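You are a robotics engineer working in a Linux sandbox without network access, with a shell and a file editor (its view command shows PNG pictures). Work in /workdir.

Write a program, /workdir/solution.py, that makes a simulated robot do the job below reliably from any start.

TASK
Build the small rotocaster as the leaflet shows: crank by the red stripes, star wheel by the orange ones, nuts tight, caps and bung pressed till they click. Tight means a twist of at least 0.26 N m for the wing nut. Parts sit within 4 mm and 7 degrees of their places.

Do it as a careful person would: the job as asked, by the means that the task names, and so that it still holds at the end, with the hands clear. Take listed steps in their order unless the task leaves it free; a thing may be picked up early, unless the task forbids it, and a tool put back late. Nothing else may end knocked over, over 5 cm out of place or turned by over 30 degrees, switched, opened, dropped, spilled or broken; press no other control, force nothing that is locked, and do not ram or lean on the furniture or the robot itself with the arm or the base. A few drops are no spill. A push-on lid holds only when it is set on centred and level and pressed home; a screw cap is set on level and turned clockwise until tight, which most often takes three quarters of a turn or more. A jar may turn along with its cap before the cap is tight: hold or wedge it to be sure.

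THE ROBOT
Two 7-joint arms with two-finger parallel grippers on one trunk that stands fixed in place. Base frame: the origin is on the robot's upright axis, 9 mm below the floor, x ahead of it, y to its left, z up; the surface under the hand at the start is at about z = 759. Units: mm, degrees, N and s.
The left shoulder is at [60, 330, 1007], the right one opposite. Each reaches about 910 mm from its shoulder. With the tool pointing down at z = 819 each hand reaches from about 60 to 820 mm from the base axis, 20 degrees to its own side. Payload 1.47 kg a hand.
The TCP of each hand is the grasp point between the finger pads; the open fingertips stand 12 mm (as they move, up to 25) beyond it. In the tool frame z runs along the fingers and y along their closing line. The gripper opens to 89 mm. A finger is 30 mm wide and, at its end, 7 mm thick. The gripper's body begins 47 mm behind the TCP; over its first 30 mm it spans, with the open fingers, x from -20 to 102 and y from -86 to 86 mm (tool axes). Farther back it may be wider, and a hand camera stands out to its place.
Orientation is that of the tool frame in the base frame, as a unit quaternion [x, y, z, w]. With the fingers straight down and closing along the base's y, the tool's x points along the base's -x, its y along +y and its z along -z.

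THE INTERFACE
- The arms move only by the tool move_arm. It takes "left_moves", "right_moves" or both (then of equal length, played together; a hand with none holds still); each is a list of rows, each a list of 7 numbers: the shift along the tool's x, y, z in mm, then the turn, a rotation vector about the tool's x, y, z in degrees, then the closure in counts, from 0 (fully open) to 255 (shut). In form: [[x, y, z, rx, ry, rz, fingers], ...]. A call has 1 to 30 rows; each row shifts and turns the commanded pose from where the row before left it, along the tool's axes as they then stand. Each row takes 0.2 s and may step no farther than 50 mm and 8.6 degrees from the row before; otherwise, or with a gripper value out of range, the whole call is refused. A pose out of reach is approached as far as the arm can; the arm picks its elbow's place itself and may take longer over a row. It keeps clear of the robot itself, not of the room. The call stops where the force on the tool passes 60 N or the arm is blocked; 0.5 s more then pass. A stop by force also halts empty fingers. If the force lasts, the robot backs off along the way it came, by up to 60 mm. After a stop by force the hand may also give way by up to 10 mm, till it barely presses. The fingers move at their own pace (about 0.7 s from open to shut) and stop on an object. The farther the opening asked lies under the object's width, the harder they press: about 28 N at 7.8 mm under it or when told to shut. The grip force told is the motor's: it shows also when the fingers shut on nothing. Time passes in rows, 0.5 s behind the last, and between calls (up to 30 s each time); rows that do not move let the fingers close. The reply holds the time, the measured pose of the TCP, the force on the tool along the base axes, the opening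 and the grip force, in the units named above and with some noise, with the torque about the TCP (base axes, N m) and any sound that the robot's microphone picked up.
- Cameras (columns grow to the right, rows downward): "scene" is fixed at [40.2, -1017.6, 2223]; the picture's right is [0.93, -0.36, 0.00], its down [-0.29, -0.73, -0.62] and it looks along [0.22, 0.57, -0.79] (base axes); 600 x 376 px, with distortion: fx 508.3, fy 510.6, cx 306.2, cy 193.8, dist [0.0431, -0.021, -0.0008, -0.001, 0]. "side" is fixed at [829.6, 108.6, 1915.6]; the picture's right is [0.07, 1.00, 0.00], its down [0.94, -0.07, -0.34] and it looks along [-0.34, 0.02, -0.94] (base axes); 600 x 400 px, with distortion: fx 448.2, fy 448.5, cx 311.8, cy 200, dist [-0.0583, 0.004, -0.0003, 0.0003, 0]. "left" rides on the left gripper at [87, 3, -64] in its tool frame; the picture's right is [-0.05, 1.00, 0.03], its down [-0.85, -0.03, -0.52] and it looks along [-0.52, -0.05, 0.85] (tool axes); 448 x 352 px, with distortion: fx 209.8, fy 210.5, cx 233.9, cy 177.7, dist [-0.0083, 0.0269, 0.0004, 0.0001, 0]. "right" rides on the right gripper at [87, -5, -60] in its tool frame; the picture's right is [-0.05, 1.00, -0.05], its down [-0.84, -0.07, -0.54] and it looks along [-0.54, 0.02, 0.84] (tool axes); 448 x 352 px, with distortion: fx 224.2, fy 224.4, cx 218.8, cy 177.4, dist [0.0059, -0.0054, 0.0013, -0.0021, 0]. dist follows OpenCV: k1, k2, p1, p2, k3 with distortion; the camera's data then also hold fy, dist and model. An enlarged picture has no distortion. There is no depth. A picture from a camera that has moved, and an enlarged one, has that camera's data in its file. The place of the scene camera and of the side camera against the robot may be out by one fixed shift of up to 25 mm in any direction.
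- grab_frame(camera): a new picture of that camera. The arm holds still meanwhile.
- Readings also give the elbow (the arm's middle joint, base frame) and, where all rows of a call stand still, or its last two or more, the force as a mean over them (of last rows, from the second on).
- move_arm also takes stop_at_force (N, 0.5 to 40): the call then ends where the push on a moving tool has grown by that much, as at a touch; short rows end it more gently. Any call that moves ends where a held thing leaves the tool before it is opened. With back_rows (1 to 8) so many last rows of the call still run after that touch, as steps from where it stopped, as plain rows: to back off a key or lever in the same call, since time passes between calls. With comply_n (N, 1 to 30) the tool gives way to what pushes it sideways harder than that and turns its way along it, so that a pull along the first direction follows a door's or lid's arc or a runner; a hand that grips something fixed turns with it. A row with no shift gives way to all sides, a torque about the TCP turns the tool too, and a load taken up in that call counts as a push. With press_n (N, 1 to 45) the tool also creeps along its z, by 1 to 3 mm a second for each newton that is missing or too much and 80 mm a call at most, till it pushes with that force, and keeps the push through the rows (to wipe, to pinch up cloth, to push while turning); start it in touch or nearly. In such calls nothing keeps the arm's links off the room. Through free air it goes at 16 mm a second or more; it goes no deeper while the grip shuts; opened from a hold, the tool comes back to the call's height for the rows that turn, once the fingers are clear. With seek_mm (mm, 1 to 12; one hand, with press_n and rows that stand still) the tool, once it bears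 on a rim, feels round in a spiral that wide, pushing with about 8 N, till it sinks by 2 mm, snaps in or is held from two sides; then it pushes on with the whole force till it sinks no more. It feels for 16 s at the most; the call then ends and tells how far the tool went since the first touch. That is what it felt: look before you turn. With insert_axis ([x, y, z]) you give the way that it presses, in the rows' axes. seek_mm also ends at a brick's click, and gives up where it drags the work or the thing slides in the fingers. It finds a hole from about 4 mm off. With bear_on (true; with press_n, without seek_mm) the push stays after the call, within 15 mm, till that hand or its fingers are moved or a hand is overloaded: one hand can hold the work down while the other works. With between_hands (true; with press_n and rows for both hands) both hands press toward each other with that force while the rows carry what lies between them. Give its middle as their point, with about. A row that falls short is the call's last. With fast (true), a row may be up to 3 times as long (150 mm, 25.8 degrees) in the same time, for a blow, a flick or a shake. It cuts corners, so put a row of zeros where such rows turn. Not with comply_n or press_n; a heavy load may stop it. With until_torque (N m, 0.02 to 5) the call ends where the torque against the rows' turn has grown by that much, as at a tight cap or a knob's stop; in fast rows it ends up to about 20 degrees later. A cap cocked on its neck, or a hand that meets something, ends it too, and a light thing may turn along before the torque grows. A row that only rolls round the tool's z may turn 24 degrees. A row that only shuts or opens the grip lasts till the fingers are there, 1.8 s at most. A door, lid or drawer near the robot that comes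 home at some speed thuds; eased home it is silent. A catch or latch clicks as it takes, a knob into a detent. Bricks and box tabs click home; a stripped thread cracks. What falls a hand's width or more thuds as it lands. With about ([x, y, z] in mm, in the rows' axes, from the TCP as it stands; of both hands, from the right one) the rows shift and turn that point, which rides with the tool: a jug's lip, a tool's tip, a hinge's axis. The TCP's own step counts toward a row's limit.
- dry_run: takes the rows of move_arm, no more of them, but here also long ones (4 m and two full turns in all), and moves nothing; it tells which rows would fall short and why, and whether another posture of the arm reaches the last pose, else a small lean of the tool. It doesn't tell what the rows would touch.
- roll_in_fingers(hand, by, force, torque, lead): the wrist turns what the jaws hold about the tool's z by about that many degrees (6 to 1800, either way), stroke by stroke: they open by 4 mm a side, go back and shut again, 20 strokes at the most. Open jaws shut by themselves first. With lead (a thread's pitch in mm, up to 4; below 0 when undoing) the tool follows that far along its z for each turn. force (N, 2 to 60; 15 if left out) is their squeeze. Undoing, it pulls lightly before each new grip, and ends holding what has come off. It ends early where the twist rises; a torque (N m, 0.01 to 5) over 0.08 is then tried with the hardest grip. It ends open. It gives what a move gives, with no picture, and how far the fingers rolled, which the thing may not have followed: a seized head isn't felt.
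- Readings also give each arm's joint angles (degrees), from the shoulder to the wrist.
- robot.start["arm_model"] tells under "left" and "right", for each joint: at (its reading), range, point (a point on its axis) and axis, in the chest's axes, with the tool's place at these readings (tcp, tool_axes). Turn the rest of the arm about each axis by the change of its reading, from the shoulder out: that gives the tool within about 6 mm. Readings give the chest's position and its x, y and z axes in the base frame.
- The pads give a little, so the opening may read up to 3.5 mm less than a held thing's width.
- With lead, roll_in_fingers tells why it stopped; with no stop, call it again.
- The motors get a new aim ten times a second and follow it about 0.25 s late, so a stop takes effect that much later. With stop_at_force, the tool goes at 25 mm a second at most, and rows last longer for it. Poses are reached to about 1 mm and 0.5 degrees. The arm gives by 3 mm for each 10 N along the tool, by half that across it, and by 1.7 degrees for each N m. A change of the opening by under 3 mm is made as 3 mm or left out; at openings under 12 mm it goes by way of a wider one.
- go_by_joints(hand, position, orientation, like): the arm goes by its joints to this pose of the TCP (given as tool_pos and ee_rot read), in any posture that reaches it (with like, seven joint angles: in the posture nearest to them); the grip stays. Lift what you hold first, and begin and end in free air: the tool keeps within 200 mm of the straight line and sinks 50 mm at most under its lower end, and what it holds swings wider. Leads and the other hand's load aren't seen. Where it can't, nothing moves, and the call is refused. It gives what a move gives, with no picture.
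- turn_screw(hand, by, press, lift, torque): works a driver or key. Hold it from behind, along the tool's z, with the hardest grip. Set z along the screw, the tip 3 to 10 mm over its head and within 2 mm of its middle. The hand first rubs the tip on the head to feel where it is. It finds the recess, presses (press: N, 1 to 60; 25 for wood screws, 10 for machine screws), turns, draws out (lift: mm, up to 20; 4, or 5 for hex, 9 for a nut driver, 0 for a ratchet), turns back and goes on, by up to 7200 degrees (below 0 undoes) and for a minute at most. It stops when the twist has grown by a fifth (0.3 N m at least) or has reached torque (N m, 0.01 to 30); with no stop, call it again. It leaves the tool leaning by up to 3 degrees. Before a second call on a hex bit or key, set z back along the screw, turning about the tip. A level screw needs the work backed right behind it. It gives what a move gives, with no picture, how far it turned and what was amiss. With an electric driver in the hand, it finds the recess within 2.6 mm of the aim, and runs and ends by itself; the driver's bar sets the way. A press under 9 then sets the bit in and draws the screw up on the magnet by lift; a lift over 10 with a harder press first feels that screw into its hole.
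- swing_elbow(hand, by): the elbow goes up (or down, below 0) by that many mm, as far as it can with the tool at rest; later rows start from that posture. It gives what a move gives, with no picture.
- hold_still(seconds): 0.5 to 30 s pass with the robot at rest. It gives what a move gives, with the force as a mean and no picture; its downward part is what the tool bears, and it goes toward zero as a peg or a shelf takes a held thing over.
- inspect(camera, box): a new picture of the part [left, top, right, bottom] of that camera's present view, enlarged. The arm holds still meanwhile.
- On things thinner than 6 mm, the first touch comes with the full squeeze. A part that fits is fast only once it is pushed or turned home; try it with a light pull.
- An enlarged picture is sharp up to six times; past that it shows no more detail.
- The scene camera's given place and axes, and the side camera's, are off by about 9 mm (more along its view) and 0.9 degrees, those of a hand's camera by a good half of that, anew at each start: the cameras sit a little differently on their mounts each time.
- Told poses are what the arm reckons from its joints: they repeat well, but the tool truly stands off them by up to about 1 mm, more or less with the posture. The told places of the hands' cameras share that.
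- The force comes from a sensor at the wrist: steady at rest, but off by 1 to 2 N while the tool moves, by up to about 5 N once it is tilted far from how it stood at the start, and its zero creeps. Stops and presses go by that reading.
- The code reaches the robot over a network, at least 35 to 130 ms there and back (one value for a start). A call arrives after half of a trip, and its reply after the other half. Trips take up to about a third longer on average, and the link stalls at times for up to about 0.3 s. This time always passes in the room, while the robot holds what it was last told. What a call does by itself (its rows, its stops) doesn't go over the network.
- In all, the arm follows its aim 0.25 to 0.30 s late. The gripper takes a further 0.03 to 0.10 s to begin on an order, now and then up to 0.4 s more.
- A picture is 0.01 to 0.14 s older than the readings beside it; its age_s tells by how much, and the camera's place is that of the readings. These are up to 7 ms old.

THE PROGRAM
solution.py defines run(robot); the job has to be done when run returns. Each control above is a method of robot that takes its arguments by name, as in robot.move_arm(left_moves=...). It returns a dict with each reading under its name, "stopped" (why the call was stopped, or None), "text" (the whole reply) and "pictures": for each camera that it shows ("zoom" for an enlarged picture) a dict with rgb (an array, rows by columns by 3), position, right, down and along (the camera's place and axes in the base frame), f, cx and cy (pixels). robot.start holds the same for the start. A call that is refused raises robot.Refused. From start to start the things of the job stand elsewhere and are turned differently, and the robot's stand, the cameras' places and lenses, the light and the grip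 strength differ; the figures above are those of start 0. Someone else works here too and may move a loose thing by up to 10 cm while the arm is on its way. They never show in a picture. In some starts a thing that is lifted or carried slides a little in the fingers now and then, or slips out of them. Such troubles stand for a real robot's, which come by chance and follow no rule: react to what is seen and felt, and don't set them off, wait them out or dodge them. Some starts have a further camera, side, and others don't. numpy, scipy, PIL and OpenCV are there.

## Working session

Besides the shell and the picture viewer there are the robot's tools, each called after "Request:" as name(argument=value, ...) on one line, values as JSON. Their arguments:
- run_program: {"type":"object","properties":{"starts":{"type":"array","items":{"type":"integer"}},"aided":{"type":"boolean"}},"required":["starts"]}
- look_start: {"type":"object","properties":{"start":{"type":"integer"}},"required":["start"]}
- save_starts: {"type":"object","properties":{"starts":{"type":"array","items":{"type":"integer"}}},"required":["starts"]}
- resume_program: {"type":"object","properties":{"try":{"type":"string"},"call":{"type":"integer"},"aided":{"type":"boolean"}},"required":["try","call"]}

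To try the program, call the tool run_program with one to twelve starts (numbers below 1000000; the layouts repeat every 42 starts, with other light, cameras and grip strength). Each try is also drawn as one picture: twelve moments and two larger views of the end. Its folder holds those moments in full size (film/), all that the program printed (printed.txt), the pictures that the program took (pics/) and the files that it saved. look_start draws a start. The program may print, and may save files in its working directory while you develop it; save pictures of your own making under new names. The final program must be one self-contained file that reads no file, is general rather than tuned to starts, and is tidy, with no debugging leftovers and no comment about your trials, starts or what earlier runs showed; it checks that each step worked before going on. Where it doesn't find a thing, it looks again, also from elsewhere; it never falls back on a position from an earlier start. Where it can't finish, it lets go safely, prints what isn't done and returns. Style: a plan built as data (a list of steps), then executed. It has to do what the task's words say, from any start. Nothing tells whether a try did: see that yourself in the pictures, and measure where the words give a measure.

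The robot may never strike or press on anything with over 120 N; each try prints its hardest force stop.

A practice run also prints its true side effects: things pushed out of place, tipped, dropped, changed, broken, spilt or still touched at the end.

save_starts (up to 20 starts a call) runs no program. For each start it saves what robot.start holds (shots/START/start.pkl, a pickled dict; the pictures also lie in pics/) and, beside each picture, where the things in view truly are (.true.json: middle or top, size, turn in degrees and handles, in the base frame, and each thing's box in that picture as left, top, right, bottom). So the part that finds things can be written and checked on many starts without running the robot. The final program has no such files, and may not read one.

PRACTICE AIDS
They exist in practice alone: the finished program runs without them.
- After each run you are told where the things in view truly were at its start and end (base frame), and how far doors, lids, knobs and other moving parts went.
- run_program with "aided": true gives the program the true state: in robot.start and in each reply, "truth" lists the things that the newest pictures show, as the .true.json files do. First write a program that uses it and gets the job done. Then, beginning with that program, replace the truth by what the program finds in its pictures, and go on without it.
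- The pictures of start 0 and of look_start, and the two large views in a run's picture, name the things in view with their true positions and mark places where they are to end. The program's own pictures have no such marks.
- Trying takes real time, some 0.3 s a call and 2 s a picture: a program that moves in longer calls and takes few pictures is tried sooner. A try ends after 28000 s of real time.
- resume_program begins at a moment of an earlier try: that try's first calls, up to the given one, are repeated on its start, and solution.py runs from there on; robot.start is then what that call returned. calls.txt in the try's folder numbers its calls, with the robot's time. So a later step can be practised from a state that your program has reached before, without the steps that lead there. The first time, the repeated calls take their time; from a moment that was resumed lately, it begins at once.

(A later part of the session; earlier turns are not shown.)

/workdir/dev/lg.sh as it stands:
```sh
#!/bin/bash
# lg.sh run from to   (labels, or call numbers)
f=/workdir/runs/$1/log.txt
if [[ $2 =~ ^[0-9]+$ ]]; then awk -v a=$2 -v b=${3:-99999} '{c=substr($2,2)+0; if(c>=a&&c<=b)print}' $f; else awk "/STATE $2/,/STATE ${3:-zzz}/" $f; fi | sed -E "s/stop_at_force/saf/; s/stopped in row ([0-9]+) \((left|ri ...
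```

Request:
run_program(starts=[62,63,64,65,66,67,68,69,70,71,72,73])

```text
start 62: the program ran to its end; ended at 1731 s after 1040 calls; force stops 0; side effects: none; picture: runs/040_start62/film.png
truly, at the start (base frame, mm): caster base board middle [499.0, 202.0, 776.0], turned 175.0 degrees; upright middle [712.0, -147.0, 837.0], turned -170.0 degrees; frame rest middle [300.0, 662.0, 816.0], turned -73.0 degrees; upright middle [723.0, -209.0, 837.0], turned -170.0 degrees; frame rest middle [537.0, 379.0, 816.0], turned 20.0 degrees; striker peg middle [578.0, -208.0, 778.0], turned -106.0 degrees; outer frame middle [633.0, 641.0, 768.0], turned 124.0 degrees; inner frame middle [329.0, 458.0, 790.0], turned 26.0 degrees; star wheel middle [612.0, -278.0, 776.0], turned -161.0 degrees; crank middle [452.0, -21.0, 763.0], turned 1.0 degrees; lower mould half middle [481.0, -480.0, 768.0], turned -16.0 degrees; upper mould half middle [597.0, -459.0, 765.0], turned -127.0 degrees; clamp batten middle [323.0, -344.0, 759.0], turned 128.0 degrees; blue bearing cap middle [645.0, -320.0, 761.0], turned -80.0 degrees; blue bearing cap middle [533.0, -274.0, 761.0], turned 121.0 degrees; black bearing cap middle [553.0, -154.0, 761.0], turned -139.0 degrees
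truly, at the end (base frame, mm): caster base board middle [499.0, 202.0, 776.0], turned 175.0 degrees; upright middle [636.0, 191.0, 838.0], turned -94.0 degrees; frame rest middle [505.0, 273.0, 826.0], turned 175.0 degrees; upright middle [362.0, 212.0, 838.0], turned -95.0 degrees; frame rest middle [494.0, 130.0, 826.0], turned -5.0 degrees; striker peg middle [476.0, 204.0, 786.0], turned 11.0 degrees; outer frame middle [489.0, 203.0, 903.0], turned 176.0 degrees; inner frame middle [501.0, 213.0, 925.0], turned 175.0 degrees; star wheel middle [508.0, 306.0, 907.0], turned 78.0 degrees; crank middle [323.0, 243.0, 905.0], turned 176.0 degrees; lower mould half middle [500.0, 201.0, 909.0], turned -5.0 degrees; upper mould half middle [500.0, 201.0, 929.0], turned 176.0 degrees; clamp batten middle [499.0, 201.0, 946.0], turned -5.0 degrees; blue bearing cap middle [636.0, 191.0, 915.0], turned -95.0 degrees; blue bearing cap middle [362.0, 212.0, 915.0], turned 87.0 degrees; black bearing cap middle [506.0, 284.0, 915.0], turned -4.0 degrees
c1040 The rotocaster is built.
c1040 real 2577 cpu 242 pics 168

start 63: the program ran to its end; ended at 1936 s after 1157 calls; force stops 0; side effects: none; picture: runs/040_start63/film.png
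truly, at the start (base frame, mm): caster base board middle [569.0, -5.0, 773.0], turned 158.0 degrees; upright middle [746.0, -395.0, 830.0], turned 147.0 degrees; frame rest middle [547.0, 429.0, 811.0], turned 91.0 degrees; upright middle [713.0, -445.0, 830.0], turned -32.0 degrees; frame rest middle [475.0, 551.0, 811.0], turned -39.0 degrees; striker peg middle [526.0, -426.0, 775.0], turned 171.0 degrees; outer frame middle [774.0, 440.0, 765.0], turned -117.0 degrees; inner frame middle [540.0, 295.0, 786.0], turned 86.0 degrees; star wheel middle [679.0, -496.0, 791.0], turned 57.0 degrees; crank middle [299.0, -84.0, 760.0], turned -13.0 degrees; lower mould half middle [282.0, -313.0, 765.0], turned -172.0 degrees; upper mould half middle [374.0, -584.0, 762.0], turned 72.0 degrees; clamp batten middle [337.0, -445.0, 756.0], turned -172.0 degrees; black bearing cap middle [704.0, -245.0, 758.0], turned 49.0 degrees; black bearing cap middle [420.0, -336.0, 758.0], turned -11.0 degrees; blue bearing cap middle [565.0, -254.0, 758.0], turned 137.0 degrees
truly, at the end (base frame, mm): caster base board middle [573.0, -5.0, 773.0], turned 158.0 degrees; upright middle [694.0, -55.0, 832.0], turned -112.0 degrees; frame rest middle [599.0, 58.0, 820.0], turned 158.0 degrees; upright middle [452.0, 44.0, 831.0], turned 68.0 degrees; frame rest middle [547.0, -69.0, 820.0], turned -23.0 degrees; outer frame middle [564.0, -2.0, 894.0], turned 158.0 degrees; inner frame middle [578.0, 3.0, 914.0], turned 158.0 degrees; star wheel middle [611.0, 85.0, 897.0], turned 158.0 degrees; crank middle [426.0, 83.0, 895.0], turned 157.0 degrees; lower mould half middle [574.0, -7.0, 899.0], turned -22.0 degrees; upper mould half middle [574.0, -6.0, 919.0], turned 158.0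 degrees; clamp batten middle [574.0, -6.0, 935.0], turned -22.0 degrees; black bearing cap middle [694.0, -55.0, 905.0], turned -112.0 degrees; black bearing cap middle [452.0, 44.0, 905.0], turned 67.0 degrees; blue bearing cap middle [545.0, -78.0, 905.0], turned 158.0 degrees; blue bearing cap middle [604.0, 67.0, 905.0], turned -22.0 degrees
c1157 The rotocaster is built.
c1157 real 2752 cpu 205 pics 192

start 64: the program ran to its end; ended at 1701 s after 1077 calls; force stops 0; side effects: none; picture: runs/040_start64/film.png
truly, at the start (base frame, mm): caster base board middle [496.0, 111.0, 780.0], turned 10.0 degrees; upright middle [604.0, -276.0, 838.0], turned -179.0 degrees; frame rest middle [314.0, 568.0, 818.0], turned -9.0 degrees; upright middle [604.0, -336.0, 838.0], turned -179.0 degrees; frame rest middle [752.0, 366.0, 818.0], turned -41.0 degrees; striker peg middle [730.0, -382.0, 782.0], turned 120.0 degrees; outer frame middle [715.0, 558.0, 773.0], turned 22.0 degrees; inner frame middle [485.0, 344.0, 793.0], turned -87.0 degrees; star wheel middle [605.0, -397.0, 798.0], turned 91.0 degrees; crank middle [384.0, -425.0, 768.0], turned 73.0 degrees; lower mould half middle [271.0, -243.0, 772.0], turned 126.0 degrees; upper mould half middle [387.0, -540.0, 770.0], turned -3.0 degrees; clamp batten middle [284.0, -444.0, 764.0], turned -117.0 degrees; black bearing cap middle [419.0, -338.0, 766.0], turned 74.0 degrees; black bearing cap middle [459.0, -454.0, 766.0], turned -74.0 degrees; blue bearing cap middle [427.0, -84.0, 766.0], turned 78.0 degrees
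truly, at the end (base frame, mm): caster base board middle [496.0, 111.0, 780.0], turned 10.0 degrees; upright middle [367.0, 88.0, 839.0], turned 100.0 degrees; frame rest middle [508.0, 44.0, 827.0], turned -170.0 degrees; upright middle [625.0, 134.0, 839.0], turned 100.0 degrees; frame rest middle [485.0, 178.0, 827.0], turned -170.0 degrees; striker peg middle [518.0, 115.0, 789.0], turned 128.0 degrees; outer frame middle [508.0, 114.0, 901.0], turned 10.0 degrees; inner frame middle [499.0, 102.0, 922.0], turned 10.0 degrees; star wheel middle [514.0, 15.0, 905.0], turned -170.0 degrees; crank middle [670.0, 116.0, 903.0], turned 10.0 degrees; lower mould half middle [497.0, 113.0, 906.0], turned 10.0 degrees; upper mould half middle [497.0, 113.0, 926.0], turned 10.0 degrees; clamp batten middle [497.0, 112.0, 942.0], turned -170.0 degrees; black bearing cap middle [625.0, 134.0, 912.0], turned 100.0 degrees; black bearing cap middle [368.0, 88.0, 912.0], turned 100.0 degrees; blue bearing cap middle [511.0, 35.0, 912.0], turned -170.0 degrees
c1071 The rotocaster is built.
c1071 real 2410 cpu 190 pics 168

start 65: the program ran to its end; ended at 1949 s after 1179 calls; force stops 1, the hardest at 60 N; side effects: none; picture: runs/040_start65/film.png
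truly, at the start (base frame, mm): caster base board middle [587.0, 88.0, 771.0], turned -158.0 degrees; upright middle [759.0, -239.0, 825.0], turned 178.0 degrees; frame rest middle [567.0, 513.0, 807.0], turned -115.0 degrees; upright middle [756.0, -297.0, 825.0], turned 178.0 degrees; frame rest middle [305.0, 618.0, 807.0], turned -87.0 degrees; striker peg middle [489.0, -354.0, 773.0], turned 47.0 degrees; outer frame middle [820.0, 476.0, 763.0], turned 58.0 degrees; inner frame middle [386.0, 356.0, 783.0], turned -91.0 degrees; star wheel middle [838.0, -357.0, 771.0], turned -96.0 degrees; crank middle [720.0, -512.0, 759.0], turned -131.0 degrees; lower mould half middle [535.0, -135.0, 763.0], turned 89.0 degrees; upper mould half middle [519.0, -523.0, 761.0], turned -106.0 degrees; clamp batten middle [397.0, -412.0, 755.0], turned 167.0 degrees; black bearing cap middle [591.0, -345.0, 757.0], turned -77.0 degrees; black bearing cap middle [345.0, -266.0, 757.0], turned 171.0 degrees; blue bearing cap middle [489.0, -281.0, 757.0], turned -69.0 degrees
truly, at the end (base frame, mm): caster base board middle [587.0, 88.0, 771.0], turned -158.0 degrees; upright middle [702.0, 135.0, 826.0], turned 112.0 degrees; frame rest middle [564.0, 148.0, 815.0], turned 22.0 degrees; upright middle [473.0, 42.0, 826.0], turned -68.0 degrees; frame rest middle [612.0, 28.0, 815.0], turned 22.0 degrees; striker peg middle [568.0, 81.0, 779.0], turned -49.0 degrees; outer frame middle [580.0, 85.0, 885.0], turned -158.0 degrees; inner frame middle [585.0, 97.0, 905.0], turned -158.0 degrees; star wheel middle [554.0, 175.0, 889.0], turned 22.0 degrees; crank middle [429.0, 51.0, 887.0], turned -158.0 degrees; lower mould half middle [589.0, 88.0, 890.0], turned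 23.0 degrees; upper mould half middle [590.0, 87.0, 909.0], turned 22.0 degrees; clamp batten middle [590.0, 88.0, 924.0], turned -158.0 degrees; black bearing cap middle [702.0, 135.0, 896.0], turned -67.0 degrees; black bearing cap middle [473.0, 41.0, 896.0], turned 112.0 degrees; blue bearing cap middle [617.0, 20.0, 896.0], turned -157.0 degrees
c558 plain-side frame cap: the blue cap didn't click
c1168 The rotocaster is built.
c1168 real 2873 cpu 193 pics 178

start 66: the program ran to its end; ended at 1297 s after 739 calls; force stops 0; side effects: none; picture: runs/040_start66/film.png
truly, at the start (base frame, mm): caster base board middle [455.0, 124.0, 777.0], turned -172.0 degrees; upright middle [713.0, -138.0, 832.0], turned -177.0 degrees; frame rest middle [297.0, 594.0, 813.0], turned -156.0 degrees; upright middle [716.0, -195.0, 832.0], turned -177.0 degrees; frame rest middle [497.0, 635.0, 813.0], turned 117.0 degrees; striker peg middle [669.0, -537.0, 779.0], turned 66.0 degrees; outer frame middle [670.0, 485.0, 770.0], turned 69.0 degrees; inner frame middle [409.0, 417.0, 790.0], turned -128.0 degrees; star wheel middle [810.0, -319.0, 777.0], turned 25.0 degrees; crank middle [302.0, -52.0, 766.0], turned 157.0 degrees; lower mould half middle [492.0, -425.0, 770.0], turned -68.0 degrees; upper mould half middle [439.0, -544.0, 767.0], turned -62.0 degrees; clamp batten middle [429.0, -114.0, 762.0], turned -81.0 degrees; blue bearing cap middle [546.0, -220.0, 764.0], turned -100.0 degrees; blue bearing cap middle [415.0, -286.0, 764.0], turned -30.0 degrees; black bearing cap middle [513.0, -284.0, 764.0], turned 127.0 degrees
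truly, at the end (base frame, mm): caster base board middle [455.0, 124.0, 777.0], turned -172.0 degrees; upright middle [333.0, 106.0, 833.0], turned -82.0 degrees; frame rest middle [465.0, 60.0, 822.0], turned -172.0 degrees; upright middle [583.0, 121.0, 866.0], turned -86.0 degrees; frame rest middle [446.0, 188.0, 822.0], turned -172.0 degrees; striker peg middle [434.0, 121.0, 786.0], turned -141.0 degrees; outer frame middle [445.0, 113.0, 907.0], turned -176.0 degrees; inner frame middle [450.0, 127.0, 926.0], turned -175.0 degrees; star wheel middle [810.0, -319.0, 777.0], turned 25.0 degrees; crank middle [302.0, -52.0, 766.0], turned 157.0 degrees; lower mould half middle [492.0, -425.0, 770.0], turned -68.0 degrees; upper mould half middle [439.0, -544.0, 767.0], turned -62.0 degrees; clamp batten middle [429.0, -114.0, 762.0], turned -81.0 degrees; blue bearing cap middle [333.0, 106.0, 904.0], turned 98.0 degrees; blue bearing cap middle [575.0, 122.0, 935.0], turned -86.0 degrees; black bearing cap middle [513.0, -284.0, 764.0], turned 127.0 degrees
c432 orange-side frame cap: the left hand can't get to its place
c441 orange-side frame cap: the left hand can't get to its place
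c445 orange-side frame cap: the left arm was held up on its way
c493 orange-side frame cap: the outer frame isn't where it was
c536 orange-side frame cap: the black cap met something on its way down
c568 orange-side frame cap: the outer frame isn't where it was
c607 orange-side frame cap: the outer frame isn't where it was
c646 orange-side frame cap: the outer frame isn't where it was
c685 orange-side frame cap: the outer frame isn't where it was
c724 orange-side frame cap: the outer frame isn't where it was
c739 Not done: orange-side frame cap, plain-side frame cap, crank, star wheel, lower mould, upper mould, batten, first wing nut, second wing nut, bung
c739 real 1682 cpu 237 pics 138

start 67: the program ran to its end; ended at 1814 s after 1121 calls; force stops 1, the hardest at 71 N; side effects: none; picture: runs/040_start67/film.png
truly, at the start (base frame, mm): caster base board middle [522.0, 11.0, 780.0], turned 88.0 degrees; upright middle [714.0, -223.0, 838.0], turned -176.0 degrees; frame rest middle [579.0, 487.0, 818.0], turned -52.0 degrees; upright middle [718.0, -283.0, 838.0], turned -176.0 degrees; frame rest middle [606.0, 331.0, 818.0], turned 102.0 degrees; striker peg middle [245.0, -409.0, 782.0], turned 120.0 degrees; outer frame middle [753.0, 407.0, 773.0], turned 98.0 degrees; inner frame middle [410.0, 377.0, 793.0], turned -177.0 degrees; star wheel middle [834.0, -394.0, 766.0], turned 82.0 degrees; crank middle [308.0, -35.0, 768.0], turned 143.0 degrees; lower mould half middle [291.0, -289.0, 772.0], turned 103.0 degrees; upper mould half middle [401.0, -383.0, 770.0], turned -44.0 degrees; clamp batten middle [439.0, -238.0, 764.0], turned -102.0 degrees; black bearing cap middle [484.0, -324.0, 766.0], turned -47.0 degrees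; black bearing cap middle [350.0, -155.0, 766.0], turned 95.0 degrees; blue bearing cap middle [557.0, -345.0, 769.0], turned -59.0 degrees
truly, at the end (base frame, mm): caster base board middle [522.0, 11.0, 780.0], turned 88.0 degrees; upright middle [517.0, -119.0, 839.0], turned 178.0 degrees; frame rest middle [591.0, 9.0, 827.0], turned -92.0 degrees; upright middle [527.0, 142.0, 839.0], turned 178.0 degrees; frame rest middle [454.0, 15.0, 827.0], turned 88.0 degrees; striker peg middle [523.0, 34.0, 789.0], turned -173.0 degrees; outer frame middle [523.0, 23.0, 901.0], turned 88.0 degrees; inner frame middle [532.0, 12.0, 922.0], turned 87.0 degrees; star wheel middle [625.0, 8.0, 905.0], turned -49.0 degrees; crank middle [556.0, 182.0, 903.0], turned 88.0 degrees; lower mould half middle [522.0, 12.0, 907.0], turned -93.0 degrees; upper mould half middle [521.0, 12.0, 926.0], turned -93.0 degrees; clamp batten middle [522.0, 13.0, 942.0], turned 87.0 degrees; black bearing cap middle [517.0, -119.0, 913.0], turned 177.0 degrees; black bearing cap middle [527.0, 142.0, 913.0], turned -2.0 degrees; blue bearing cap middle [601.0, 9.0, 913.0], turned -93.0 degrees
c252 outer frame: the outer frame isn't where it was
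c1121 The rotocaster is built.
c1121 real 2564 cpu 220 pics 182

start 68: the program ran to its end; ended at 1942 s after 1193 calls; force stops 1, the hardest at 66 N; side effects: none; picture: runs/040_start68/film.png
truly, at the start (base frame, mm): caster base board middle [567.0, 100.0, 762.0], turned -86.0 degrees; upright middle [777.0, -172.0, 819.0], turned 170.0 degrees; frame rest middle [373.0, 565.0, 799.0], turned 17.0 degrees; upright middle [767.0, -230.0, 819.0], turned 170.0 degrees; frame rest middle [408.0, 702.0, 799.0], turned -139.0 degrees; striker peg middle [597.0, -260.0, 764.0], turned 8.0 degrees; outer frame middle [721.0, 601.0, 755.0], turned 89.0 degrees; inner frame middle [502.0, 396.0, 775.0], turned 3.0 degrees; star wheel middle [679.0, -318.0, 748.0], turned 3.0 degrees; crank middle [622.0, -94.0, 750.0], turned 59.0 degrees; lower mould half middle [354.0, 100.0, 754.0], turned 60.0 degrees; upper mould half middle [454.0, -402.0, 752.0], turned -73.0 degrees; clamp batten middle [356.0, -273.0, 746.0], turned 114.0 degrees; blue bearing cap middle [648.0, -236.0, 748.0], turned -66.0 degrees; blue bearing cap middle [498.0, -158.0, 748.0], turned -166.0 degrees; black bearing cap middle [564.0, -273.0, 748.0], turned 118.0 degrees
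truly, at the end (base frame, mm): caster base board middle [567.0, 100.0, 762.0], turned -86.0 degrees; upright middle [558.0, 228.0, 820.0], turned -176.0 degrees; frame rest middle [634.0, 105.0, 808.0], turned 94.0 degrees; upright middle [576.0, -28.0, 820.0], turned -176.0 degrees; frame rest middle [500.0, 95.0, 808.0], turned -86.0 degrees; striker peg middle [568.0, 79.0, 771.0], turned -86.0 degrees; outer frame middle [568.0, 90.0, 881.0], turned -86.0 degrees; inner frame middle [558.0, 99.0, 901.0], turned -86.0 degrees; star wheel middle [470.0, 93.0, 884.0], turned -43.0 degrees; crank middle [553.0, -69.0, 883.0], turned -86.0 degrees; lower mould half middle [569.0, 100.0, 886.0], turned -86.0 degrees; upper mould half middle [569.0, 100.0, 905.0], turned 94.0 degrees; clamp batten middle [569.0, 100.0, 921.0], turned -86.0 degrees; blue bearing cap middle [576.0, -28.0, 892.0], turned -176.0 degrees; blue bearing cap middle [558.0, 228.0, 892.0], turned 4.0 degrees; black bearing cap middle [490.0, 94.0, 892.0], turned 94.0 degrees
c895 second wing nut: the wing nut has slipped out of the fingers
c1183 The rotocaster is built.
c1183 real 2774 cpu 191 pics 181

start 69: the program ran to its end; ended at 1835 s after 1142 calls; force stops 0; side effects: none; picture: runs/040_start69/film.png
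truly, at the start (base frame, mm): caster base board middle [561.0, -33.0, 779.0], turned 74.0 degrees; upright middle [686.0, -247.0, 838.0], turned 172.0 degrees; frame rest middle [537.0, 654.0, 818.0], turned 57.0 degrees; upright middle [677.0, -309.0, 838.0], turned 172.0 degrees; frame rest middle [297.0, 523.0, 818.0], turned 136.0 degrees; striker peg middle [360.0, -186.0, 781.0], turned 13.0 degrees; outer frame middle [616.0, 359.0, 771.0], turned 93.0 degrees; inner frame middle [414.0, 378.0, 792.0], turned -169.0 degrees; star wheel middle [591.0, -325.0, 779.0], turned 81.0 degrees; crank middle [367.0, -284.0, 766.0], turned 35.0 degrees; lower mould half middle [395.0, -434.0, 771.0], turned 153.0 degrees; upper mould half middle [294.0, -468.0, 768.0], turned 170.0 degrees; clamp batten middle [335.0, -35.0, 762.0], turned -109.0 degrees; blue bearing cap middle [462.0, -226.0, 764.0], turned -161.0 degrees; blue bearing cap middle [554.0, -409.0, 764.0], turned 150.0 degrees; black bearing cap middle [566.0, -256.0, 764.0], turned 20.0 degrees
truly, at the end (base frame, mm): caster base board middle [561.0, -32.0, 779.0], turned 74.0 degrees; upright middle [523.0, -162.0, 839.0], turned 164.0 degrees; frame rest middle [494.0, -12.0, 827.0], turned -106.0 degrees; upright middle [599.0, 97.0, 839.0], turned 164.0 degrees; frame rest middle [629.0, -52.0, 827.0], turned -106.0 degrees; striker peg middle [567.0, -11.0, 788.0], turned 85.0 degrees; outer frame middle [565.0, -21.0, 904.0], turned 74.0 degrees; inner frame middle [572.0, -34.0, 925.0], turned 74.0 degrees; star wheel middle [661.0, -61.0, 907.0], turned 74.0 degrees; crank middle [637.0, 130.0, 906.0], turned 74.0 degrees; lower mould half middle [562.0, -32.0, 909.0], turned 73.0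 degrees; upper mould half middle [562.0, -32.0, 929.0], turned 73.0 degrees; clamp batten middle [563.0, -31.0, 946.0], turned 74.0 degrees; blue bearing cap middle [523.0, -162.0, 915.0], turned 164.0 degrees; blue bearing cap middle [599.0, 97.0, 915.0], turned -18.0 degrees; black bearing cap middle [639.0, -54.0, 915.0], turned 74.0 degrees
c1142 The rotocaster is built.
c1142 real 2640 cpu 219 pics 174

start 70: the program ran to its end; ended at 1781 s after 1139 calls; force stops 0; side effects: none; picture: runs/040_start70/film.png
truly, at the start (base frame, mm): caster base board middle [458.0, 5.0, 781.0], turned -169.0 degrees; upright middle [714.0, -277.0, 841.0], turned -174.0 degrees; frame rest middle [321.0, 418.0, 820.0], turned 22.0 degrees; upright middle [721.0, -339.0, 841.0], turned -174.0 degrees; frame rest middle [439.0, 454.0, 820.0], turned -80.0 degrees; striker peg middle [327.0, -557.0, 783.0], turned 38.0 degrees; outer frame middle [696.0, 428.0, 773.0], turned -171.0 degrees; inner frame middle [354.0, 232.0, 794.0], turned -108.0 degrees; star wheel middle [798.0, -396.0, 781.0], turned 81.0 degrees; crank middle [512.0, -225.0, 768.0], turned 154.0 degrees; lower mould half middle [513.0, -381.0, 772.0], turned -41.0 degrees; upper mould half middle [541.0, -493.0, 770.0], turned 83.0 degrees; clamp batten middle [374.0, -447.0, 764.0], turned -176.0 degrees; blue bearing cap middle [608.0, -465.0, 766.0], turned -62.0 degrees; blue bearing cap middle [594.0, -319.0, 766.0], turned -73.0 degrees; black bearing cap middle [635.0, -294.0, 766.0], turned 115.0 degrees
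truly, at the end (base frame, mm): caster base board middle [458.0, 5.0, 781.0], turned -169.0 degrees; upright middle [591.0, 31.0, 842.0], turned -79.0 degrees; frame rest middle [472.0, -64.0, 829.0], turned -170.0 degrees; upright middle [325.0, -20.0, 842.0], turned -79.0 degrees; frame rest middle [445.0, 75.0, 829.0], turned 11.0 degrees; striker peg middle [435.0, 1.0, 790.0], turned -135.0 degrees; outer frame middle [448.0, 4.0, 906.0], turned -169.0 degrees; inner frame middle [457.0, 17.0, 927.0], turned -169.0 degrees; star wheel middle [439.0, 108.0, 910.0], turned -169.0 degrees; crank middle [280.0, -1.0, 908.0], turned -169.0 degrees; lower mould half middle [459.0, 6.0, 912.0], turned 12.0 degrees; upper mould half middle [459.0, 6.0, 932.0], turned -168.0 degrees; clamp batten middle [459.0, 6.0, 948.0], turned -168.0 degrees; blue bearing cap middle [325.0, -20.0, 918.0], turned 102.0 degrees; blue bearing cap middle [591.0, 31.0, 918.0], turned 101.0 degrees; black bearing cap middle [475.0, -74.0, 918.0], turned -169.0 degrees
c480 orange-side frame cap: the black cap has slipped out of the fingers
c653 star wheel: the right arm was held up on its way
c1139 The rotocaster is built.
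c1139 real 2547 cpu 161 pics 174

start 71: the program ran to its end; ended at 1894 s after 1142 calls; force stops 0; side effects: none; picture: runs/040_start71/film.png
truly, at the start (base frame, mm): caster base board middle [566.0, 21.0, 770.0], turned -10.0 degrees; upright middle [693.0, -258.0, 830.0], turned 165.0 degrees; frame rest middle [357.0, 543.0, 809.0], turned -169.0 degrees; upright middle [677.0, -318.0, 830.0], turned 165.0 degrees; frame rest middle [484.0, 508.0, 809.0], turned 52.0 degrees; striker peg middle [561.0, -442.0, 772.0], turned 12.0 degrees; outer frame middle [789.0, 450.0, 762.0], turned -163.0 degrees; inner frame middle [450.0, 341.0, 784.0], turned -177.0 degrees; star wheel middle [759.0, -398.0, 770.0], turned -172.0 degrees; crank middle [488.0, -235.0, 757.0], turned 55.0 degrees; lower mould half middle [423.0, -374.0, 762.0], turned -110.0 degrees; upper mould half middle [392.0, -521.0, 759.0], turned 42.0 degrees; clamp batten middle [332.0, 92.0, 753.0], turned -77.0 degrees; black bearing cap middle [563.0, -208.0, 755.0], turned -104.0 degrees; black bearing cap middle [541.0, -357.0, 755.0], turned -86.0 degrees; blue bearing cap middle [576.0, -333.0, 755.0], turned -86.0 degrees
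truly, at the end (base frame, mm): caster base board middle [566.0, 21.0, 770.0], turned -10.0 degrees; upright middle [699.0, -3.0, 831.0], turned -100.0 degrees; frame rest middle [554.0, -48.0, 819.0], turned 170.0 degrees; upright middle [433.0, 45.0, 831.0], turned -100.0 degrees; frame rest middle [579.0, 91.0, 819.0], turned -10.0 degrees; striker peg middle [589.0, 17.0, 779.0], turned 48.0 degrees; outer frame middle [577.0, 19.0, 895.0], turned -10.0 degrees; inner frame middle [564.0, 10.0, 916.0], turned -10.0 degrees; star wheel middle [548.0, -82.0, 898.0], turned 170.0 degrees; crank middle [735.0, -37.0, 897.0], turned -10.0 degrees; lower mould half middle [566.0, 20.0, 900.0], turned 170.0 degrees; upper mould half middle [566.0, 20.0, 920.0], turned -11.0 degrees; clamp batten middle [566.0, 21.0, 937.0], turned 169.0 degrees; black bearing cap middle [433.0, 45.0, 906.0], turned 79.0 degrees; black bearing cap middle [699.0, -3.0, 906.0], turned 79.0 degrees; blue bearing cap middle [552.0, -59.0, 906.0], turned 170.0 degrees
c74 peg: the peg has slipped out of the fingers
c1056 first wing nut: the fingers missed the nut's wings
c1137 The rotocaster is built.
c1137 real 2803 cpu 259 pics 180

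start 72: the program ran to its end; ended at 3848 s after 2624 calls; force stops 0; side effects: none; picture: runs/040_start72/film.png
truly, at the start (base frame, mm): caster base board middle [555.0, 121.0, 775.0], turned 82.0 degrees; upright middle [682.0, -139.0, 837.0], turned -175.0 degrees; frame rest middle [539.0, 774.0, 815.0], turned 15.0 degrees; upright middle [688.0, -203.0, 837.0], turned -175.0 degrees; frame rest middle [550.0, 628.0, 815.0], turned 82.0 degrees; striker peg middle [629.0, -381.0, 777.0], turned 55.0 degrees; outer frame middle [902.0, 512.0, 767.0], turned -57.0 degrees; inner frame middle [516.0, 458.0, 789.0], turned -123.0 degrees; star wheel middle [776.0, -284.0, 775.0], turned 161.0 degrees; crank middle [743.0, -44.0, 761.0], turned -169.0 degrees; lower mould half middle [377.0, -382.0, 766.0], turned 65.0 degrees; upper mould half middle [474.0, -443.0, 764.0], turned 74.0 degrees; clamp batten middle [340.0, -227.0, 757.0], turned 97.0 degrees; blue bearing cap middle [586.0, -265.0, 759.0], turned -112.0 degrees; blue bearing cap middle [450.0, -245.0, 759.0], turned -105.0 degrees; black bearing cap middle [411.0, -90.0, 759.0], turned 111.0 degrees
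truly, at the end (base frame, mm): caster base board middle [555.0, 121.0, 775.0], turned 82.0 degrees; upright middle [575.0, 259.0, 838.0], turned 172.0 degrees; frame rest middle [482.0, 131.0, 825.0], turned -98.0 degrees; upright middle [535.0, -18.0, 838.0], turned 172.0 degrees; frame rest middle [627.0, 110.0, 825.0], turned 82.0 degrees; striker peg middle [558.0, 145.0, 784.0], turned 170.0 degrees; outer frame middle [557.0, 130.0, 904.0], turned 82.0 degrees; inner frame middle [568.0, 117.0, 926.0], turned 82.0 degrees; star wheel middle [661.0, 104.0, 908.0], turned 82.0 degrees; crank middle [609.0, 296.0, 906.0], turned 82.0 degrees; lower mould half middle [556.0, 119.0, 910.0], turned -98.0 degrees; upper mould half middle [556.0, 118.0, 931.0], turned 82.0 degrees; clamp batten middle [556.0, 119.0, 953.0], turned 83.0 degrees; blue bearing cap middle [575.0, 259.0, 916.0], turned -8.0 degrees; blue bearing cap middle [535.0, -18.0, 916.0], turned 172.0 degrees; black bearing cap middle [638.0, 107.0, 916.0], turned 82.0 degrees
c369 red-side upright's cap: the blue cap didn't click
c636 crank: no crank lies so that it can be taken
c725 star wheel: the fingers missed the star wheel
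c801 upper mould: the fingers missed the upper mould
c826 upper mould: the upper mould has slipped out of the fingers
c1190 second wing nut: the wing nut won't go in
c1368 second wing nut: the wing nut won't go in
c1540 second wing nut: the wing nut won't go in
c1731 second wing nut: the wing nut won't go in
c1735 second wing nut: the wing nut has slipped out of the fingers
c1916 second wing nut: the wing nut won't go in
c2085 second wing nut: the wing nut won't go in
c2271 second wing nut: the wing nut won't go in
c2441 second wing nut: the wing nut won't go in
c2608 second wing nut: the wing nut won't go in
c2624 Not done: second wing nut, first wing nut, bung, crank, star wheel
c2624 real 5996 cpu 349 pics 342

start 73: the program ran to its end; ended at 2017 s after 1105 calls; force stops 0; side effects: none; picture: runs/040_start73/film.png
truly, at the start (base frame, mm): caster base board middle [624.0, 20.0, 767.0], turned -14.0 degrees; upright middle [722.0, -341.0, 823.0], turned 173.0 degrees; frame rest middle [477.0, 504.0, 804.0], turned -91.0 degrees; upright middle [715.0, -399.0, 823.0], turned 171.0 degrees; frame rest middle [692.0, 587.0, 804.0], turned -89.0 degrees; striker peg middle [363.0, -508.0, 769.0], turned -177.0 degrees; outer frame middle [824.0, 389.0, 760.0], turned 83.0 degrees; inner frame middle [519.0, 288.0, 780.0], turned 138.0 degrees; star wheel middle [708.0, -458.0, 784.0], turned 83.0 degrees; crank middle [400.0, 1.0, 755.0], turned -92.0 degrees; lower mould half middle [718.0, -263.0, 759.0], turned 148.0 degrees; upper mould half middle [380.0, -411.0, 757.0], turned 125.0 degrees; clamp batten middle [458.0, -172.0, 751.0], turned -145.0 degrees; blue bearing cap middle [594.0, -194.0, 756.0], turned -137.0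 degrees; blue bearing cap middle [366.0, -185.0, 753.0], turned 56.0 degrees; black bearing cap middle [512.0, -297.0, 753.0], turned -106.0 degrees
truly, at the end (base frame, mm): caster base board middle [559.0, 34.0, 767.0], turned -19.0 degrees; upright middle [440.0, 75.0, 824.0], turned -109.0 degrees; frame rest middle [538.0, -28.0, 812.0], turned -19.0 degrees; upright middle [678.0, -6.0, 824.0], turned -109.0 degrees; frame rest middle [580.0, 96.0, 812.0], turned -19.0 degrees; striker peg middle [580.0, 28.0, 776.0], turned 159.0 degrees; outer frame middle [568.0, 31.0, 883.0], turned -19.0 degrees; inner frame middle [555.0, 24.0, 903.0], turned -19.0 degrees; star wheel middle [708.0, -458.0, 784.0], turned 83.0 degrees; crank middle [368.0, 14.0, 755.0], turned -52.0 degrees; lower mould half middle [718.0, -263.0, 759.0], turned 148.0 degrees; upper mould half middle [380.0, -411.0, 757.0], turned 125.0 degrees; clamp batten middle [458.0, -172.0, 751.0], turned -145.0 degrees; blue bearing cap middle [678.0, -6.0, 894.0], turned 71.0 degrees; blue bearing cap middle [440.0, 75.0, 894.0], turned 71.0 degrees; black bearing cap middle [582.0, 106.0, 894.0], turned -18.0 degrees
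c115 orange-side rest: the rest has slipped out of the fingers
c198 plain-side rest: the rest has slipped out of the fingers
c391 outer frame: the outer frame has slipped out of the fingers
c675 crank: no crank lies so that it can be taken
c691 crank: no crank lies so that it can be taken
c712 crank: no crank lies so that it can be taken
c727 crank: no crank lies so that it can be taken
c862 crank: no crank lies so that it can be taken
c912 crank: no crank lies so that it can be taken
c956 crank: no crank lies so that it can be taken
c1000 crank: no crank lies so that it can be taken
c1044 crank: no crank lies so that it can be taken
c1102 crank: no crank lies so that it can be taken
c1105 Not done: crank, star wheel, lower mould, upper mould, batten, first wing nut, second wing nut, bung
c1105 real 2380 cpu 496 pics 333
```

```bash
cd /workdir; pgrep -af fuzz.py; wc -l /tmp/fuzz.txt; grep -E "NONE|NOHAUL" /tmp/fuzz.txt | head -40; ls src dev; wc -l src/*.py
```

```text
96 /tmp/fuzz.txt
29 [531.  21.] -3 85 red-side upright's cap:2>25>3 batten:NONE[332.  96.]False
80 [520.  44.] 54 62 orange-side frame cap:NONE[ 549. -285.]True plain-side frame cap:34
dev:
build.py
cal.py
cal2.py
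cal3.py
cols.py
cr.py
dimfit.py
dims.py
drag.py
drag2.py
drift.py
drop.py
e.py
ed.py
ex.py
fa.py
fit_board.py
fit_parts.py
fuzz.py
hands.py
hands2.py
hstat.py
jo.py
layouts.pkl
leaf.png
lg.sh
lib0.py
log.py
meet.py
mer.py
mont.py
mount0.pkl
nuts.sh
off.py
ortho.py
pl.py
plan_all.py
plan_odd.py
rd.py
reach.py
resid.py
shorts.py
show.py
sol.py
soldev.py
solold.py
stat.py
surv.py
sv.py
t.py
t1.py
t2.py
t3.py
t30.py
t31.py
t4.py
t_.py
t_survey.py
tint.py
tmp.py
tmp2.py
tx.py
x1.py
x2.py
x3.py

src:
a_geometry.py
b_parts.py
c_vision.py
cc_spotting.py
d_arm.py
e_bench.py
f_survey.py
g_planning.py
h_handling.py
hh_finishing.py
i_plan.py
   233 src/a_geometry.py
   101 src/b_parts.py
   204 src/c_vision.py
   216 src/cc_spotting.py
   342 src/d_arm.py
   197 src/e_bench.py
   365 src/f_survey.py
   241 src/g_planning.py
   384 src/h_handling.py
   200 src/hh_finishing.py
   120 src/i_plan.py
  2603 total
```

```bash
cd /workdir; dev/lg.sh 040_start66 395 455 | cut -c1-260
```

```text
[c395 p81] l {p1} [577.4 141.3 936.1] F [-.6 -.7 2.1] M [.06 -.13 .01] g .0
[c400 p82] host upright [1.7 .4 -.1] [-. . .] sup .81
[c400 p82] CHECK 1 True [-.7 -.3 1.1 -.2 -.2 -.2]
[c400 p82] == STATE orange-side frame cap
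[c400 p82] take black cap right 2.55 [0, 0] w 36.64 [636. -359. 763.]
[c401 p82] go_b l
[c403 p82] go_b r
[c404 p83] sight black cap [.2 .1 -.] [-. . -.2] sup .91
[c411 p83] set_down [552. -187. 769.]
[c413 p83] go_b r
[c414 p84] hand black cap [-.7 -.1 .6] [.1 1. -.1] sup .9
[c417 p84] r {saf: 2.5} TOUCH [544.4 -179.4 785.6] F [.8 -1.1 .4] M [.18 .12 -.02] g 37.2
[c422 p84] take black cap left 22.23 [52, 37] w 36.64 [546. -181. 763.]
[c423 p84] go_b r
[c425 p84] go_b l
[c426 p84] go_b l
[c427 p84] l {} {the left forearm leant on something, up to 10 N: } [537.3 -174.2 837.8] F [.4 -.4 -2.] M [-.12 -.11 .02] g 66.0
[c428 p85] sight black cap [-.6 -.5 -.8] [.3 . -.2] sup .86
[c429 p85] l {} stopped in row 2 (left hand): the arm was blocked (forearm on something outside); the commanded pose is now th {the left forearm leant on something, up to 50 N: , heard: pop} [540.9 -1
[c430 p85] l {} stopped in row 2 (left hand): the arm was blocked (forearm on something outside); the commanded pose is now th {the left forearm leant on something, up to 91 N: } [541.3 -190.9 854.2] 
[c431 p85] l {} stopped in row 3 (left hand): the arm was blocked (forearm on something outside); the commanded pose is now th {the left forearm leant on something, up to 67 N: } [539.7 -188.6 843.9] 
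[c432 p85] l {} stopped in row 2 (left hand): the arm was blocked (forearm on something outside); the commanded pose is now th {the left forearm leant on something, up to 64 N: } [540.1 -190.4 845.1] 
[c432 p85] PRINT orange-side frame cap: the left hand cant get to its place
[c433 p85] l {} {the left forearm leant on something, up to 12 N: } [539.3 -189.3 860.5] F [.6 -.4 -2.5] M [-.18 -.16 -.01] g 57.2
[c434 p85] (state)
[c434 p85] take black cap left 23.83 [53, 37] w 36.64 [546. -180. 763.]
[c436 p85] l {} {the left forearm leant on something, up to 6 N: } [536.7 -171.9 836.] F [.3 -.5 -2.] M [-.12 -.14 .04] g 66.0
[c437 p86] sight black cap [.3 .5 .3] [. . -.] sup .87
[c438 p86] l {} stopped in row 2 (left hand): the arm was blocked (forearm on something outside); the commanded pose is now th {the left forearm leant on something, up to 56 N: } [538.3 -183.1 839.7] 
[c439 p86] l {} stopped in row 2 (left hand): the arm was blocked (forearm on something outside); the commanded pose is now th {the left forearm leant on something, up to 57 N: } [540.4 -186.1 843.2] 
[c440 p86] l {} stopped in row 2 (left hand): the arm was blocked (forearm on something outside); the commanded pose is now th {the left forearm leant on something, up to 62 N: } [543.1 -187.6 846.6] 
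[c441 p86] l {} stopped in row 2 (left hand): the arm was blocked (forearm on something outside); the commanded pose is now th {the left forearm leant on something, up to 65 N: } [543.1 -188.5 846.1] 
[c441 p86] PRINT orange-side frame cap: the left hand cant get to its place
[c442 p86] l {} {the left forearm leant on something, up to 6 N: } [542.9 -188. 863.8] F [.5 -.3 -2.] M [-.14 -.12 .] g 57.2
[c443 p86] (state)
[c443 p86] take black cap left 29.83 [53, 37] w 36.64 [546. -181. 763.]
[c445 p86] l {} stopped in row 7 (left hand): the arm was blocked; the commanded pose is now the measured one {the left forearm leant on something, up to 22 N: } [536.6 -171.7 838.7] F [.5 -.5 -1.8] M
[c445 p86] PRINT orange-side frame cap: the left arm was held up on its way
[c446 p86] l {} {the left forearm leant on something, up to 6 N: } [536.1 -171.3 856.7] F [.4 -.6 -2.] M [-.1 -.12 .04] g 66.0
[c447 p86] (state)
[c447 p86] take black cap right 2.55 [0, 0] w 36.64 [546. -181. 763.]
[c449 p86] go_b l
[c450 p86] go_b l
[c452 p86] go_b r
[c453 p87] sight black cap [-.1 -.5 -.] [. -. .1] sup .87
```

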